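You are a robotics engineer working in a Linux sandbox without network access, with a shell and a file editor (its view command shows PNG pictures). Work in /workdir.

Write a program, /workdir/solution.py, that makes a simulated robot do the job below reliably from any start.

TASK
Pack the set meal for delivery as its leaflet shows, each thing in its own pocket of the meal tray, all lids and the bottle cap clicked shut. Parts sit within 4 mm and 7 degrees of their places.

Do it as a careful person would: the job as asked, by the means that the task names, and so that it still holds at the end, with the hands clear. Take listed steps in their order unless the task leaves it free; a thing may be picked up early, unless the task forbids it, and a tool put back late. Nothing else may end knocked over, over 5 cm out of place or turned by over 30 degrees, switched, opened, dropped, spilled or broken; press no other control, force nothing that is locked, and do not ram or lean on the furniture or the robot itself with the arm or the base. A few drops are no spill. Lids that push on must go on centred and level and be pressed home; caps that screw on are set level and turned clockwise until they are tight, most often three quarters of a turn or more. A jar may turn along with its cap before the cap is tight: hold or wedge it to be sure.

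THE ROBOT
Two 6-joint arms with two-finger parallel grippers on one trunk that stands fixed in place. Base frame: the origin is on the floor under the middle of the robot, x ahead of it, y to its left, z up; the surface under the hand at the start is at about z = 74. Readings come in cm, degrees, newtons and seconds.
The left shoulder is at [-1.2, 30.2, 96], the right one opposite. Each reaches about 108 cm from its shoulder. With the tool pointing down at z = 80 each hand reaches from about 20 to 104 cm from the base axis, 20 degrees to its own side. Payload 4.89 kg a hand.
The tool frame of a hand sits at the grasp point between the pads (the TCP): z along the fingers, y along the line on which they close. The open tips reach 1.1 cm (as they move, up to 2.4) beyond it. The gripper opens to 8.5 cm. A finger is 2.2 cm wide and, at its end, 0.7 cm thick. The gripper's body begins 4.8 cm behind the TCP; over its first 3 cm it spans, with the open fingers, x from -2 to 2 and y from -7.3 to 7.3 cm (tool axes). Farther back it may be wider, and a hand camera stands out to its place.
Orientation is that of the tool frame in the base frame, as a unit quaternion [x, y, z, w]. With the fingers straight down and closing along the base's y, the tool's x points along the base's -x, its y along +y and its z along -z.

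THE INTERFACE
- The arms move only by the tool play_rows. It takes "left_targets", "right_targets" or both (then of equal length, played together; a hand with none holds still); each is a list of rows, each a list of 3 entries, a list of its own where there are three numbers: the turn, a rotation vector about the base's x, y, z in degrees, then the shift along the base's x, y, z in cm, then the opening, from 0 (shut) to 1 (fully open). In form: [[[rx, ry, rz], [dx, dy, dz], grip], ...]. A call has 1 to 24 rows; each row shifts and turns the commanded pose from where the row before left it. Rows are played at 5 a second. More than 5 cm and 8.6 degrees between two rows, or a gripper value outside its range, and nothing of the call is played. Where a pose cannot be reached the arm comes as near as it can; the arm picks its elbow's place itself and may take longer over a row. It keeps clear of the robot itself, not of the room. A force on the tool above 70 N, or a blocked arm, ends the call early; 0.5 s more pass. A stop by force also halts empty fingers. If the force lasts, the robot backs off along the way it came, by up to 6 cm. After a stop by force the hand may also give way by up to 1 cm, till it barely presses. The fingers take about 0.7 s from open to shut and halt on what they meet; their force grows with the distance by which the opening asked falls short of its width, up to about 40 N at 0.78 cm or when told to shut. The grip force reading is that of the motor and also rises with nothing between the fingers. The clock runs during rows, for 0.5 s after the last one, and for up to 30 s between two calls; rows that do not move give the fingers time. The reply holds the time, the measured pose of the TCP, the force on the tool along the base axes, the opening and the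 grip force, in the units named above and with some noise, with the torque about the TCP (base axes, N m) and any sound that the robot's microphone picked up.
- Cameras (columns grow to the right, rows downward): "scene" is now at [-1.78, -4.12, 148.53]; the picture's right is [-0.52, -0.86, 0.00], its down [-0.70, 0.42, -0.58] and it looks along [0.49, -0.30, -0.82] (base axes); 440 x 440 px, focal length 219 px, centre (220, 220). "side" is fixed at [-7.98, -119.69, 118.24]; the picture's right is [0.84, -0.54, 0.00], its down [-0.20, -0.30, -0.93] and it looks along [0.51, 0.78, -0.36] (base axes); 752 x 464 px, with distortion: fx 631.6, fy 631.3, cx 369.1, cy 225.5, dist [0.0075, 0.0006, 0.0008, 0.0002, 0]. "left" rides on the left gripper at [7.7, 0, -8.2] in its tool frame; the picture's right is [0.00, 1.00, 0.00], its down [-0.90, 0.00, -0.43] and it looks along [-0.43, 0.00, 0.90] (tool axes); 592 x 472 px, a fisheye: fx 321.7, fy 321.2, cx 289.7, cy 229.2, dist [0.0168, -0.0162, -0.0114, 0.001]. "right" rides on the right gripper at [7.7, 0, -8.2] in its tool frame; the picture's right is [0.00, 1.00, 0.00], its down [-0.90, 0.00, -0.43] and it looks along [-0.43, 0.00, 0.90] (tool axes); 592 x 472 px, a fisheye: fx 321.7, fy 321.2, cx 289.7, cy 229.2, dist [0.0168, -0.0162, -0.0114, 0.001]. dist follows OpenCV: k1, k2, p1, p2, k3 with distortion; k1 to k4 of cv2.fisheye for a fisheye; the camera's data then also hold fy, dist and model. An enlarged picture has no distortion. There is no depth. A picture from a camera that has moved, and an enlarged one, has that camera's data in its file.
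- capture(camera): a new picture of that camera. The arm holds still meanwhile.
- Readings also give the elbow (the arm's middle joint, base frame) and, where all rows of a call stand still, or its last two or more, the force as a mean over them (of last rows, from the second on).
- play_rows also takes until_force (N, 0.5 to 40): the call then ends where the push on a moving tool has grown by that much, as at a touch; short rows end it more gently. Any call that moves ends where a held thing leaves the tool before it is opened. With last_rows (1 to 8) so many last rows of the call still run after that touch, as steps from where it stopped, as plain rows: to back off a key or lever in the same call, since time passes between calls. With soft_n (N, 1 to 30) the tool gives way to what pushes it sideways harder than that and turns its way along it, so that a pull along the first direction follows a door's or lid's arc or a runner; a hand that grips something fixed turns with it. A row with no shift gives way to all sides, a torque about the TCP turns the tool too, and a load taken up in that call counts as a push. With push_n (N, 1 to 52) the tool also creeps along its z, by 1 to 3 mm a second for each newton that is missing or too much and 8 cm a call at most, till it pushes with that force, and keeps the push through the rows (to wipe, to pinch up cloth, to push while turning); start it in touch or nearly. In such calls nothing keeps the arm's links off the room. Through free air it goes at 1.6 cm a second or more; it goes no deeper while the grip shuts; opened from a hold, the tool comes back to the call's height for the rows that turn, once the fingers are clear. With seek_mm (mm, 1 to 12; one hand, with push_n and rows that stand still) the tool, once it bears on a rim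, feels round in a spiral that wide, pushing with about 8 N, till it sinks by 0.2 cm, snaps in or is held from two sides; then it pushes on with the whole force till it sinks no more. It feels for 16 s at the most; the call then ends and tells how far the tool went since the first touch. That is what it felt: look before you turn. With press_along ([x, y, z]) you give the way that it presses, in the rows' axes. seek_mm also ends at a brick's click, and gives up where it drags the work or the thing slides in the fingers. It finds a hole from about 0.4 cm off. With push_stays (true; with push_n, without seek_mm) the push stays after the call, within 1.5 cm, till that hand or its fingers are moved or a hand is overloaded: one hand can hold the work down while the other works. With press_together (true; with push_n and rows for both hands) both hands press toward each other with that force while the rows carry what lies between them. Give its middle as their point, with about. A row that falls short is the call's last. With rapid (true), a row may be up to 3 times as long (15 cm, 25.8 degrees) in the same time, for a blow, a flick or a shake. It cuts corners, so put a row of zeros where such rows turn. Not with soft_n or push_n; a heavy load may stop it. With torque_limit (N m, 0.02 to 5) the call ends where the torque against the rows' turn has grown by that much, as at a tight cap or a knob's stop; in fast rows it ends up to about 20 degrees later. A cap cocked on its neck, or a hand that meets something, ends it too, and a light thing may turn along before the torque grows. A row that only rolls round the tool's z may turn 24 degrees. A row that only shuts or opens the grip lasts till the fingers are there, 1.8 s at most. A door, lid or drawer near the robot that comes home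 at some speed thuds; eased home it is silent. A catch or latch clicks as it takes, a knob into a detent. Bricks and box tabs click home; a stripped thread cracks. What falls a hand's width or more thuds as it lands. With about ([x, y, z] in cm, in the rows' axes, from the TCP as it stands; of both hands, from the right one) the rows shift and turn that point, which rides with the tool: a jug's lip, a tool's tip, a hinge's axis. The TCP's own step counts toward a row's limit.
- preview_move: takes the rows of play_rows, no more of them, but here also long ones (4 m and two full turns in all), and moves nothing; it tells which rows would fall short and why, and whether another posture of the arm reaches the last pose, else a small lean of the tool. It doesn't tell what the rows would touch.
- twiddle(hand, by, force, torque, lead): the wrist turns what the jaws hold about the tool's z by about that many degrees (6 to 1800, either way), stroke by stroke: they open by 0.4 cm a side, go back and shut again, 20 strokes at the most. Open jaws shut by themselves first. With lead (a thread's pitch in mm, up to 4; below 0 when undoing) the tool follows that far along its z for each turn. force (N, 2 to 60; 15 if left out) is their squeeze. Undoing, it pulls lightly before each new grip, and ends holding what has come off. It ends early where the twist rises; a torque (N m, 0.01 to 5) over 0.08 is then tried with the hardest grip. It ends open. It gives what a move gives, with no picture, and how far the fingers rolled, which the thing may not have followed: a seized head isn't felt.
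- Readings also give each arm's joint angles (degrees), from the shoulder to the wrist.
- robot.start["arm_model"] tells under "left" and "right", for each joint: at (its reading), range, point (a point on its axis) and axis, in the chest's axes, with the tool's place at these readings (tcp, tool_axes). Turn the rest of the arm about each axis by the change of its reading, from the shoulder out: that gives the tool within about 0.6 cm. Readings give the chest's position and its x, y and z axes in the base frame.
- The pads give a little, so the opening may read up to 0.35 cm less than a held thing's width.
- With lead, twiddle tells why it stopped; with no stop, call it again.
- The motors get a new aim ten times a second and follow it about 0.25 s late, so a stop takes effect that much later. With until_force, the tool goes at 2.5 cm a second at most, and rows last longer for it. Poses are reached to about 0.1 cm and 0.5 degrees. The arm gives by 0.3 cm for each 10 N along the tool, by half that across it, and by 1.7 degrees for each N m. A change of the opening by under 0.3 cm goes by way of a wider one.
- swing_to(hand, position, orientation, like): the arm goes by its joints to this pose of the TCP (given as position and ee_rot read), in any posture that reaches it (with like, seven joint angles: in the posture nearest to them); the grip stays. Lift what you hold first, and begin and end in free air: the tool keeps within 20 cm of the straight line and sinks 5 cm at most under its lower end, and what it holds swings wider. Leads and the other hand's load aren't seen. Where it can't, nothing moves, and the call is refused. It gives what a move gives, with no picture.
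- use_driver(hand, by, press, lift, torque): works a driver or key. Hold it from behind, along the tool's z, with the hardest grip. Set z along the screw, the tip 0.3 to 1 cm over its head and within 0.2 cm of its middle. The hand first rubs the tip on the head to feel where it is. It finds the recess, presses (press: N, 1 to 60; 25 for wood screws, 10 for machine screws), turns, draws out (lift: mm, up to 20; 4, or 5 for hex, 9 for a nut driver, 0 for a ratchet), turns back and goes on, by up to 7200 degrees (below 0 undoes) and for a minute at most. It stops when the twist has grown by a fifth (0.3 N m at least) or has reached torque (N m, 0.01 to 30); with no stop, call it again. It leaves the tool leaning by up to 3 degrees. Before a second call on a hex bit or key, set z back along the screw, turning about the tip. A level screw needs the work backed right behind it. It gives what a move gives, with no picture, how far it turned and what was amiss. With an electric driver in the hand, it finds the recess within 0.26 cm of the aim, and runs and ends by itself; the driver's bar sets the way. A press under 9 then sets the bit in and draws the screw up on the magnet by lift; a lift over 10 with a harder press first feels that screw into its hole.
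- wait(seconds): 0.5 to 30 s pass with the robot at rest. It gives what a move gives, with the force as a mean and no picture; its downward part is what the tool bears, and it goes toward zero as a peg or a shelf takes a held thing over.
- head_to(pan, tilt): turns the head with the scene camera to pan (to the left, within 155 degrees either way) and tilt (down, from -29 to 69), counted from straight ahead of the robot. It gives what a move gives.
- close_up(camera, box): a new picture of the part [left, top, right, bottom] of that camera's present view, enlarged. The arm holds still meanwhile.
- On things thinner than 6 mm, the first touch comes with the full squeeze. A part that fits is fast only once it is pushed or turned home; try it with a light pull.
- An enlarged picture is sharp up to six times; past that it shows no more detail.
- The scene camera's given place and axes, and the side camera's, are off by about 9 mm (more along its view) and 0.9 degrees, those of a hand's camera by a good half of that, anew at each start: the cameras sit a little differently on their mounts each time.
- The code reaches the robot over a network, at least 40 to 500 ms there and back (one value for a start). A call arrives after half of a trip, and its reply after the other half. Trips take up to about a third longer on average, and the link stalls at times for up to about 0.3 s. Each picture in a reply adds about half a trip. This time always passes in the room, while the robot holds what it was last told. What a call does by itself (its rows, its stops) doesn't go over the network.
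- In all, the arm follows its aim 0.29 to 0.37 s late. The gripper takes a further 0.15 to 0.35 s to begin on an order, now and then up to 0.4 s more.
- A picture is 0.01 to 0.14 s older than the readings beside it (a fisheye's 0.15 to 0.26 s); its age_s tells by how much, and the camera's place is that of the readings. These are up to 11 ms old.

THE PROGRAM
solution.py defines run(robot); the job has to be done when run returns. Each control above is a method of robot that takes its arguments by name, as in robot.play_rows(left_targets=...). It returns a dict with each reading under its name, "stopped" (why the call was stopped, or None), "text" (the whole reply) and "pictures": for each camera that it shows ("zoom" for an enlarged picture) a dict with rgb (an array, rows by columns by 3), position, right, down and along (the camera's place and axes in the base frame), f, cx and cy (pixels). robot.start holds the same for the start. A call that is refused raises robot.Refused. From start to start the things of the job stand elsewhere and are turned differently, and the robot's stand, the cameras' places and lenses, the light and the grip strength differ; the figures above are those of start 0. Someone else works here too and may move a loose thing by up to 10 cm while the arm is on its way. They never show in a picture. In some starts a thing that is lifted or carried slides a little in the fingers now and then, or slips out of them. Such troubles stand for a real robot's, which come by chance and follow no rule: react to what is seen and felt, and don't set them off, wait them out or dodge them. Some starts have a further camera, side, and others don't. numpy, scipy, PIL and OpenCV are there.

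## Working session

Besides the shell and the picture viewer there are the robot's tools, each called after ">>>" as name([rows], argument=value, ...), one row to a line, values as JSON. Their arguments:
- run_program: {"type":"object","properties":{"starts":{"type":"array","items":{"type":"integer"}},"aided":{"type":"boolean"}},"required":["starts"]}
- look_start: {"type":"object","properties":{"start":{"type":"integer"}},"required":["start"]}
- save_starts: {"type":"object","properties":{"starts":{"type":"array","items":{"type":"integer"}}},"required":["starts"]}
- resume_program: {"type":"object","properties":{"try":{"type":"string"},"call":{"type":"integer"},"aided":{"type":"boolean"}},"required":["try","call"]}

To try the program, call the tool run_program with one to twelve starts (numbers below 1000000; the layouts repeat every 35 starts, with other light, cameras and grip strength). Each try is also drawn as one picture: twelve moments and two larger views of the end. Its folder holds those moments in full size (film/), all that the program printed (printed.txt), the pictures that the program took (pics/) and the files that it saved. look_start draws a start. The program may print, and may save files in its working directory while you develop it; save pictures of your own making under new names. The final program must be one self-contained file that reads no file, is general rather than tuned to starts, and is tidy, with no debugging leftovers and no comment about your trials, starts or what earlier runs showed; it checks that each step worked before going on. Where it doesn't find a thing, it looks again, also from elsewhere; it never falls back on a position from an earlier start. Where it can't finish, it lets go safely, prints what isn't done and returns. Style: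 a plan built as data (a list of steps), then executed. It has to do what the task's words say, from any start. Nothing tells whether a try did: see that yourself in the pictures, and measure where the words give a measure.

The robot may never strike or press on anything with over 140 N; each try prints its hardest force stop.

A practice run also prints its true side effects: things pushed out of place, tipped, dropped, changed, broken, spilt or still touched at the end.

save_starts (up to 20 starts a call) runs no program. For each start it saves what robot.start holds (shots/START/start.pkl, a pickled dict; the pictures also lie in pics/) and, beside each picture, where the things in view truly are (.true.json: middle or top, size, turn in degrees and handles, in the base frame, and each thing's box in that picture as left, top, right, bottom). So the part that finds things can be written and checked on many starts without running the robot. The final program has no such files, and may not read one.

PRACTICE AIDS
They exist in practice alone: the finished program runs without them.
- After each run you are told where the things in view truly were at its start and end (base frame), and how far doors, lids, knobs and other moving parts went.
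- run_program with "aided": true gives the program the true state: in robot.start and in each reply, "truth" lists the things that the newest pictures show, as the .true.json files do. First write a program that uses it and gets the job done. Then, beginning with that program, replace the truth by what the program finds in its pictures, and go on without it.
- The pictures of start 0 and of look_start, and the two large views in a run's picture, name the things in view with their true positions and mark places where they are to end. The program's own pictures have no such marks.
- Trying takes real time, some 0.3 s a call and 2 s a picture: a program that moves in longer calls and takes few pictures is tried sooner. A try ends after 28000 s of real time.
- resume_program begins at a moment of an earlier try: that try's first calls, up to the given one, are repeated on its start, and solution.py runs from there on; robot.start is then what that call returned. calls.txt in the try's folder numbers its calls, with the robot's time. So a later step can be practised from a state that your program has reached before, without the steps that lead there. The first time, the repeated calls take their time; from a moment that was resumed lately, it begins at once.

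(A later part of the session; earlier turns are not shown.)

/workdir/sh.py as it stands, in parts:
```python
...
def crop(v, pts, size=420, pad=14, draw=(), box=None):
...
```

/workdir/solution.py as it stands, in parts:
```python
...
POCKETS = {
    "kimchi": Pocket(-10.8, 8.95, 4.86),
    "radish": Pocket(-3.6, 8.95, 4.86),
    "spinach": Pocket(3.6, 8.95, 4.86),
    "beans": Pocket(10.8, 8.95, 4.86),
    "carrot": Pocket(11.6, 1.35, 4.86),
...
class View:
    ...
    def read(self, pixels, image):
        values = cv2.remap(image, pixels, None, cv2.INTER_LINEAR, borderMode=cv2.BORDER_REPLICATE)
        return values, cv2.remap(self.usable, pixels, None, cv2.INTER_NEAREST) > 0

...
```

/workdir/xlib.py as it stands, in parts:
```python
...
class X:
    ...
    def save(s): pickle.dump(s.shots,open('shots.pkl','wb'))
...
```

View /workdir/runs/030_start127/film.png

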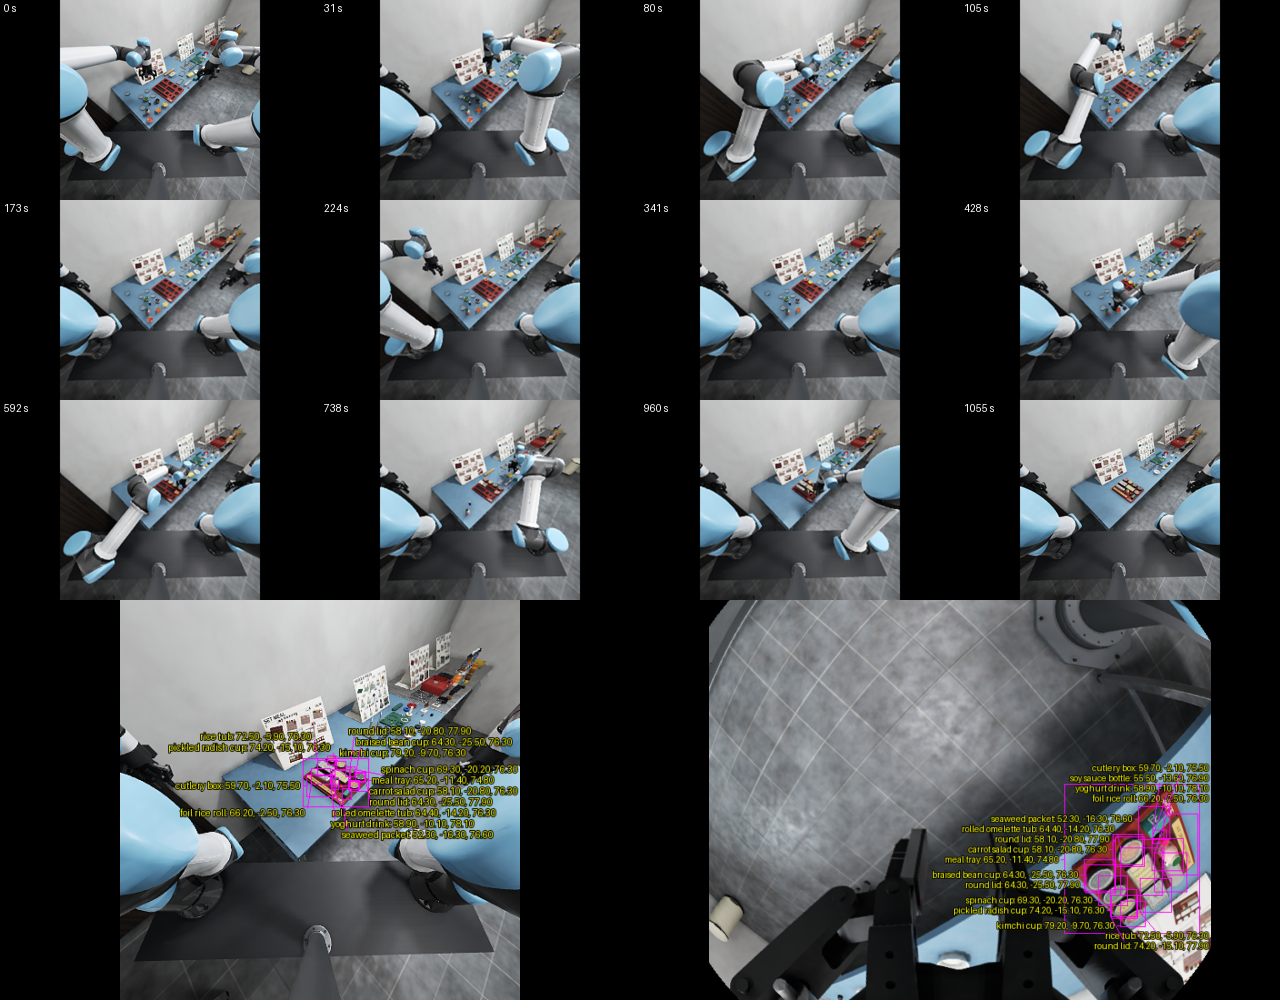

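>>> run_program(starts=[25,26,27,28,29])

```text
start 25: the program ran to its end; ended at 875 s after 396 calls; force stops 0; side effects: none; picture: runs/031_start25/film.png
truly, at the start (base frame, cm): meal tray middle [71.9, -5.3, 74.8], turned -46.0 degrees; kimchi cup middle [38.9, 5.0, 75.9], turned -172.0 degrees; pickled radish cup middle [43.8, -8.1, 75.9], turned -134.0 degrees; spinach cup middle [49.9, 17.2, 75.9], turned 100.0 degrees; braised bean cup middle [48.6, -0.1, 75.9], turned 141.0 degrees; carrot salad cup middle [58.6, -22.6, 75.9], turned 169.0 degrees; rice tub middle [86.3, -24.0, 75.9], turned -45.0 degrees; rolled omelette tub middle [89.7, -38.1, 75.9], turned -45.0 degrees; foil rice roll middle [77.9, -34.7, 75.9], turned 26.0 degrees; yoghurt drink middle [60.3, 32.5, 77.7], turned -51.0 degrees; soy sauce bottle middle [28.3, 8.3, 76.5], turned 11.0 degrees; seaweed packet middle [85.2, -49.0, 76.2], turned -137.0 degrees; cutlery box middle [97.9, -23.6, 75.1], turned 146.0 degrees; round lid middle [52.3, 7.3, 74.5], turned 131.0 degrees; round lid middle [58.7, 12.8, 74.5], turned -47.0 degrees; round lid middle [61.2, 23.4, 74.5], turned -32.0 degrees
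truly, at the end (base frame, cm): meal tray middle [71.8, -5.4, 74.8], turned -47.0 degrees; kimchi cup middle [71.1, 8.7, 76.3], turned -159.0 degrees; pickled radish cup middle [75.9, 3.4, 76.3], turned -127.0 degrees; spinach cup middle [81.0, -1.9, 76.3], turned 80.0 degrees; braised bean cup middle [85.8, -7.0, 76.3], turned 125.0 degrees; carrot salad cup middle [80.8, -13.1, 76.3], turned 172.0 degrees; rice tub middle [66.7, 2.2, 76.3], turned -47.0 degrees; rolled omelette tub middle [74.7, -6.5, 76.3], turned -47.0 degrees; foil rice roll middle [62.9, -3.8, 76.3], turned -47.0 degrees; yoghurt drink middle [70.3, -11.7, 78.1], turned -78.0 degrees; soy sauce bottle middle [73.5, -15.1, 76.9], turned 15.0 degrees; seaweed packet middle [75.9, -18.6, 76.6], turned -47.0 degrees; cutlery box middle [62.2, -10.3, 75.5], turned -47.0 degrees; round lid middle [81.0, -1.9, 77.9], turned 114.0 degrees; round lid middle [85.8, -7.0, 77.9], turned -73.0 degrees; round lid middle [80.8, -13.1, 77.9], turned -59.0 degrees
radish into its pocket: the radish was not standing where it had been
The meal is packed.

start 26: the program ran to its end; ended at 826 s after 404 calls; force stops 0; side effects: none; picture: runs/031_start26/film.png
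truly, at the start (base frame, cm): meal tray middle [71.4, -4.0, 74.8], turned -90.0 degrees; kimchi cup middle [64.5, 28.3, 75.9], turned 147.0 degrees; pickled radish cup middle [53.4, -3.0, 75.9], turned -153.0 degrees; spinach cup middle [55.3, 18.2, 75.9], turned -92.0 degrees; braised bean cup middle [63.5, 18.2, 75.9], turned -104.0 degrees; carrot salad cup middle [51.9, 5.6, 75.9], turned -30.0 degrees; rice tub middle [75.0, -27.3, 75.9], turned -82.0 degrees; rolled omelette tub middle [67.6, -41.1, 75.9], turned -88.0 degrees; foil rice roll middle [56.9, -27.9, 75.9], turned -98.0 degrees; yoghurt drink middle [91.6, 34.1, 77.7], turned 11.0 degrees; soy sauce bottle middle [85.0, 37.9, 76.5], turned 77.0 degrees; seaweed packet middle [56.7, -43.2, 76.2], turned -65.0 degrees; cutlery box middle [84.5, -32.3, 75.1], turned -95.0 degrees; round lid middle [74.1, 25.8, 74.5], turned -168.0 degrees; round lid middle [80.6, 16.7, 74.5], turned -83.0 degrees; round lid middle [84.9, 27.0, 74.5], turned -86.0 degrees
truly, at the end (base frame, cm): meal tray middle [71.5, -4.0, 74.8], turned -90.0 degrees; kimchi cup middle [80.5, 6.8, 76.3], turned 127.0 degrees; pickled radish cup middle [80.6, -0.3, 76.3], turned -164.0 degrees; spinach cup middle [80.5, -7.8, 76.3], turned -101.0 degrees; braised bean cup middle [80.6, -14.8, 76.3], turned -135.0 degrees; carrot salad cup middle [73.0, -15.7, 76.3], turned -30.0 degrees; rice tub middle [72.9, 4.9, 76.3], turned 90.0 degrees; rolled omelette tub middle [72.8, -6.6, 76.3], turned -90.0 degrees; foil rice roll middle [66.2, 3.1, 76.3], turned -90.0 degrees; yoghurt drink middle [66.0, -7.5, 78.1], turned -18.0 degrees; soy sauce bottle middle [66.0, -12.2, 76.9], turned 7.0 degrees; seaweed packet middle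 [65.5, -16.5, 76.6], turned -92.0 degrees; cutlery box middle [61.1, -0.9, 75.5], turned -90.0 degrees; round lid middle [80.5, -7.8, 77.9], turned 162.0 degrees; round lid middle [80.6, -14.8, 77.9], turned -103.0 degrees; round lid middle [73.0, -15.7, 77.9], turned -116.0 degrees
spinach into its pocket: the spinach was not standing where it had been
The meal is packed.

start 27: the program ran to its end; ended at 688 s after 348 calls; force stops 0; side effects: none; picture: runs/031_start27/film.png
truly, at the start (base frame, cm): meal tray middle [45.9, -44.0, 74.8], turned -88.0 degrees; kimchi cup middle [48.8, -14.0, 75.9], turned -95.0 degrees; pickled radish cup middle [30.9, -23.2, 75.9], turned 171.0 degrees; spinach cup middle [35.9, 0.9, 75.9], turned 60.0 degrees; braised bean cup middle [39.5, -23.9, 75.9], turned 90.0 degrees; carrot salad cup middle [32.7, -14.3, 75.9], turned -88.0 degrees; rice tub middle [50.6, -69.7, 75.9], turned -95.0 degrees; rolled omelette tub middle [38.8, -79.5, 75.9], turned -64.0 degrees; foil rice roll middle [28.9, -69.1, 75.9], turned 79.0 degrees; yoghurt drink middle [57.6, -2.9, 77.7], turned -129.0 degrees; soy sauce bottle middle [39.0, -14.3, 76.5], turned 70.0 degrees; seaweed packet middle [28.8, -87.0, 76.2], turned 168.0 degrees; cutlery box middle [57.0, -74.5, 75.1], turned -87.0 degrees; round lid middle [50.5, -22.4, 74.5], turned 3.0 degrees; round lid middle [64.7, -23.4, 74.5], turned -82.0 degrees; round lid middle [79.5, -19.9, 74.5], turned -49.0 degrees
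truly, at the end (base frame, cm): meal tray middle [45.9, -44.0, 74.8], turned -88.0 degrees; kimchi cup middle [54.6, -32.8, 76.3], turned -123.0 degrees; pickled radish cup middle [54.7, -40.1, 76.3], turned 143.0 degrees; spinach cup middle [55.0, -47.3, 76.3], turned 2.0 degrees; braised bean cup middle [55.3, -54.5, 76.3], turned 52.0 degrees; carrot salad cup middle [47.7, -55.7, 76.3], turned -157.0 degrees; rice tub middle [47.0, -34.9, 76.3], turned -88.0 degrees; rolled omelette tub middle [47.3, -46.5, 76.3], turned -88.0 degrees; foil rice roll middle [40.2, -36.9, 76.3], turned 92.0 degrees; yoghurt drink middle [40.6, -47.7, 78.1], turned 172.0 degrees; soy sauce bottle middle [40.8, -52.4, 76.9], turned -8.0 degrees; seaweed packet middle [40.4, -56.5, 76.6], turned -88.0 degrees; cutlery box middle [35.2, -41.4, 75.5], turned -88.0 degrees; round lid middle [54.6, -32.8, 77.9], turned -15.0 degrees; round lid middle [55.3, -54.5, 77.9], turned -110.0 degrees; round lid middle [47.7, -55.7, 77.9], turned 123.0 degrees
The meal is packed.

start 28: the program ran to its end; ended at 935 s after 397 calls; force stops 0; side effects: none; picture: runs/031_start28/film.png
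truly, at the start (base frame, cm): meal tray middle [74.1, -8.5, 74.8], turned -45.0 degrees; kimchi cup middle [47.7, 5.9, 75.9], turned -137.0 degrees; pickled radish cup middle [40.0, 1.6, 75.9], turned 48.0 degrees; spinach cup middle [52.9, 12.7, 75.9], turned -31.0 degrees; braised bean cup middle [59.3, 7.4, 75.9], turned 83.0 degrees; carrot salad cup middle [54.3, -13.5, 75.9], turned -32.0 degrees; rice tub middle [91.3, -23.2, 75.9], turned 98.0 degrees; rolled omelette tub middle [97.8, -38.6, 75.9], turned -43.0 degrees; foil rice roll middle [63.0, -22.5, 75.9], turned -47.0 degrees; yoghurt drink middle [69.1, 38.0, 77.7], turned 19.0 degrees; soy sauce bottle middle [48.9, -3.7, 76.5], turned 85.0 degrees; seaweed packet middle [89.3, -41.0, 76.2], turned -170.0 degrees; cutlery box middle [104.6, -20.7, 75.1], turned 121.0 degrees; round lid middle [65.2, 14.1, 74.5], turned 139.0 degrees; round lid middle [70.6, 27.3, 74.5], turned 101.0 degrees; round lid middle [61.4, 22.3, 74.5], turned -33.0 degrees
truly, at the end (base frame, cm): meal tray middle [74.2, -8.5, 74.8], turned -45.0 degrees; kimchi cup middle [72.9, 5.6, 76.3], turned -122.0 degrees; pickled radish cup middle [78.0, 0.5, 76.3], turned 61.0 degrees; spinach cup middle [83.1, -4.6, 76.3], turned -37.0 degrees; braised bean cup middle [88.2, -9.7, 76.3], turned 68.0 degrees; carrot salad cup middle [83.3, -15.6, 76.3], turned -47.0 degrees; rice tub middle [68.8, -1.0, 76.3], turned 135.0 degrees; rolled omelette tub middle [77.0, -9.3, 76.3], turned 135.0 degrees; foil rice roll middle [65.2, -7.2, 76.3], turned -45.0 degrees; yoghurt drink middle [72.8, -14.9, 78.1], turned -26.0 degrees; soy sauce bottle middle [76.0, -18.1, 76.9], turned 30.0 degrees; seaweed packet middle [78.7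, -21.5, 76.6], turned -46.0 degrees; cutlery box middle [64.6, -13.7, 75.5], turned -45.0 degrees; round lid middle [88.2, -9.7, 77.9], turned 123.0 degrees; round lid middle [83.3, -15.6, 77.9], turned -124.0 degrees; round lid middle [83.1, -4.6, 77.9], turned -48.0 degrees
The meal is packed.

start 29: the program ran to its end; ended at 680 s after 350 calls; force stops 0; side effects: none; picture: runs/031_start29/film.png
truly, at the start (base frame, cm): meal tray middle [46.7, -38.6, 74.8], turned -91.0 degrees; kimchi cup middle [41.4, -17.8, 75.9], turned -160.0 degrees; pickled radish cup middle [29.4, -42.4, 75.9], turned -80.0 degrees; spinach cup middle [41.6, -8.0, 75.9], turned -109.0 degrees; braised bean cup middle [30.7, -11.5, 75.9], turned -29.0 degrees; carrot salad cup middle [66.6, 0.4, 75.9], turned -70.0 degrees; rice tub middle [50.4, -61.7, 75.9], turned -94.0 degrees; rolled omelette tub middle [38.5, -77.7, 75.9], turned -100.0 degrees; foil rice roll middle [31.0, -63.2, 75.9], turned -107.0 degrees; yoghurt drink middle [76.2, -6.4, 77.7], turned 112.0 degrees; soy sauce bottle middle [31.1, 2.4, 76.5], turned -34.0 degrees; seaweed packet middle [29.7, -80.1, 76.2], turned -3.0 degrees; cutlery box middle [65.4, -74.3, 75.1], turned 63.0 degrees; round lid middle [53.6, -17.5, 74.5], turned 73.0 degrees; round lid middle [66.8, -11.6, 74.5], turned 54.0 degrees; round lid middle [58.5, -8.9, 74.5], turned -90.0 degrees
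truly, at the end (base frame, cm): meal tray middle [46.8, -38.5, 74.8], turned -91.0 degrees; kimchi cup middle [55.8, -27.7, 76.3], turned -180.0 degrees; pickled radish cup middle [55.8, -34.9, 76.3], turned -80.0 degrees; spinach cup middle [55.7, -42.1, 76.3], turned -160.0 degrees; braised bean cup middle [55.6, -49.5, 76.3], turned -79.0 degrees; carrot salad cup middle [47.9, -50.1, 76.3], turned -121.0 degrees; rice tub middle [48.3, -29.4, 76.3], turned -90.0 degrees; rolled omelette tub middle [48.1, -41.0, 76.3], turned -90.0 degrees; foil rice roll middle [41.4, -31.3, 76.3], turned -90.0 degrees; yoghurt drink middle [41.2, -41.9, 78.1], turned 41.0 degrees; soy sauce bottle middle [41.3, -46.6, 76.9], turned -144.0 degrees; seaweed packet middle [40.7, -50.8, 76.6], turned 88.0 degrees; cutlery box middle [36.5, -35.4, 75.5], turned 90.0 degrees; round lid middle [55.8, -27.7, 77.9], turned 63.0 degrees; round lid middle [47.9, -50.1, 77.9], turned 3.0 degrees; round lid middle [55.7, -42.1, 77.9], turned -130.0 degrees
The meal is packed.
```

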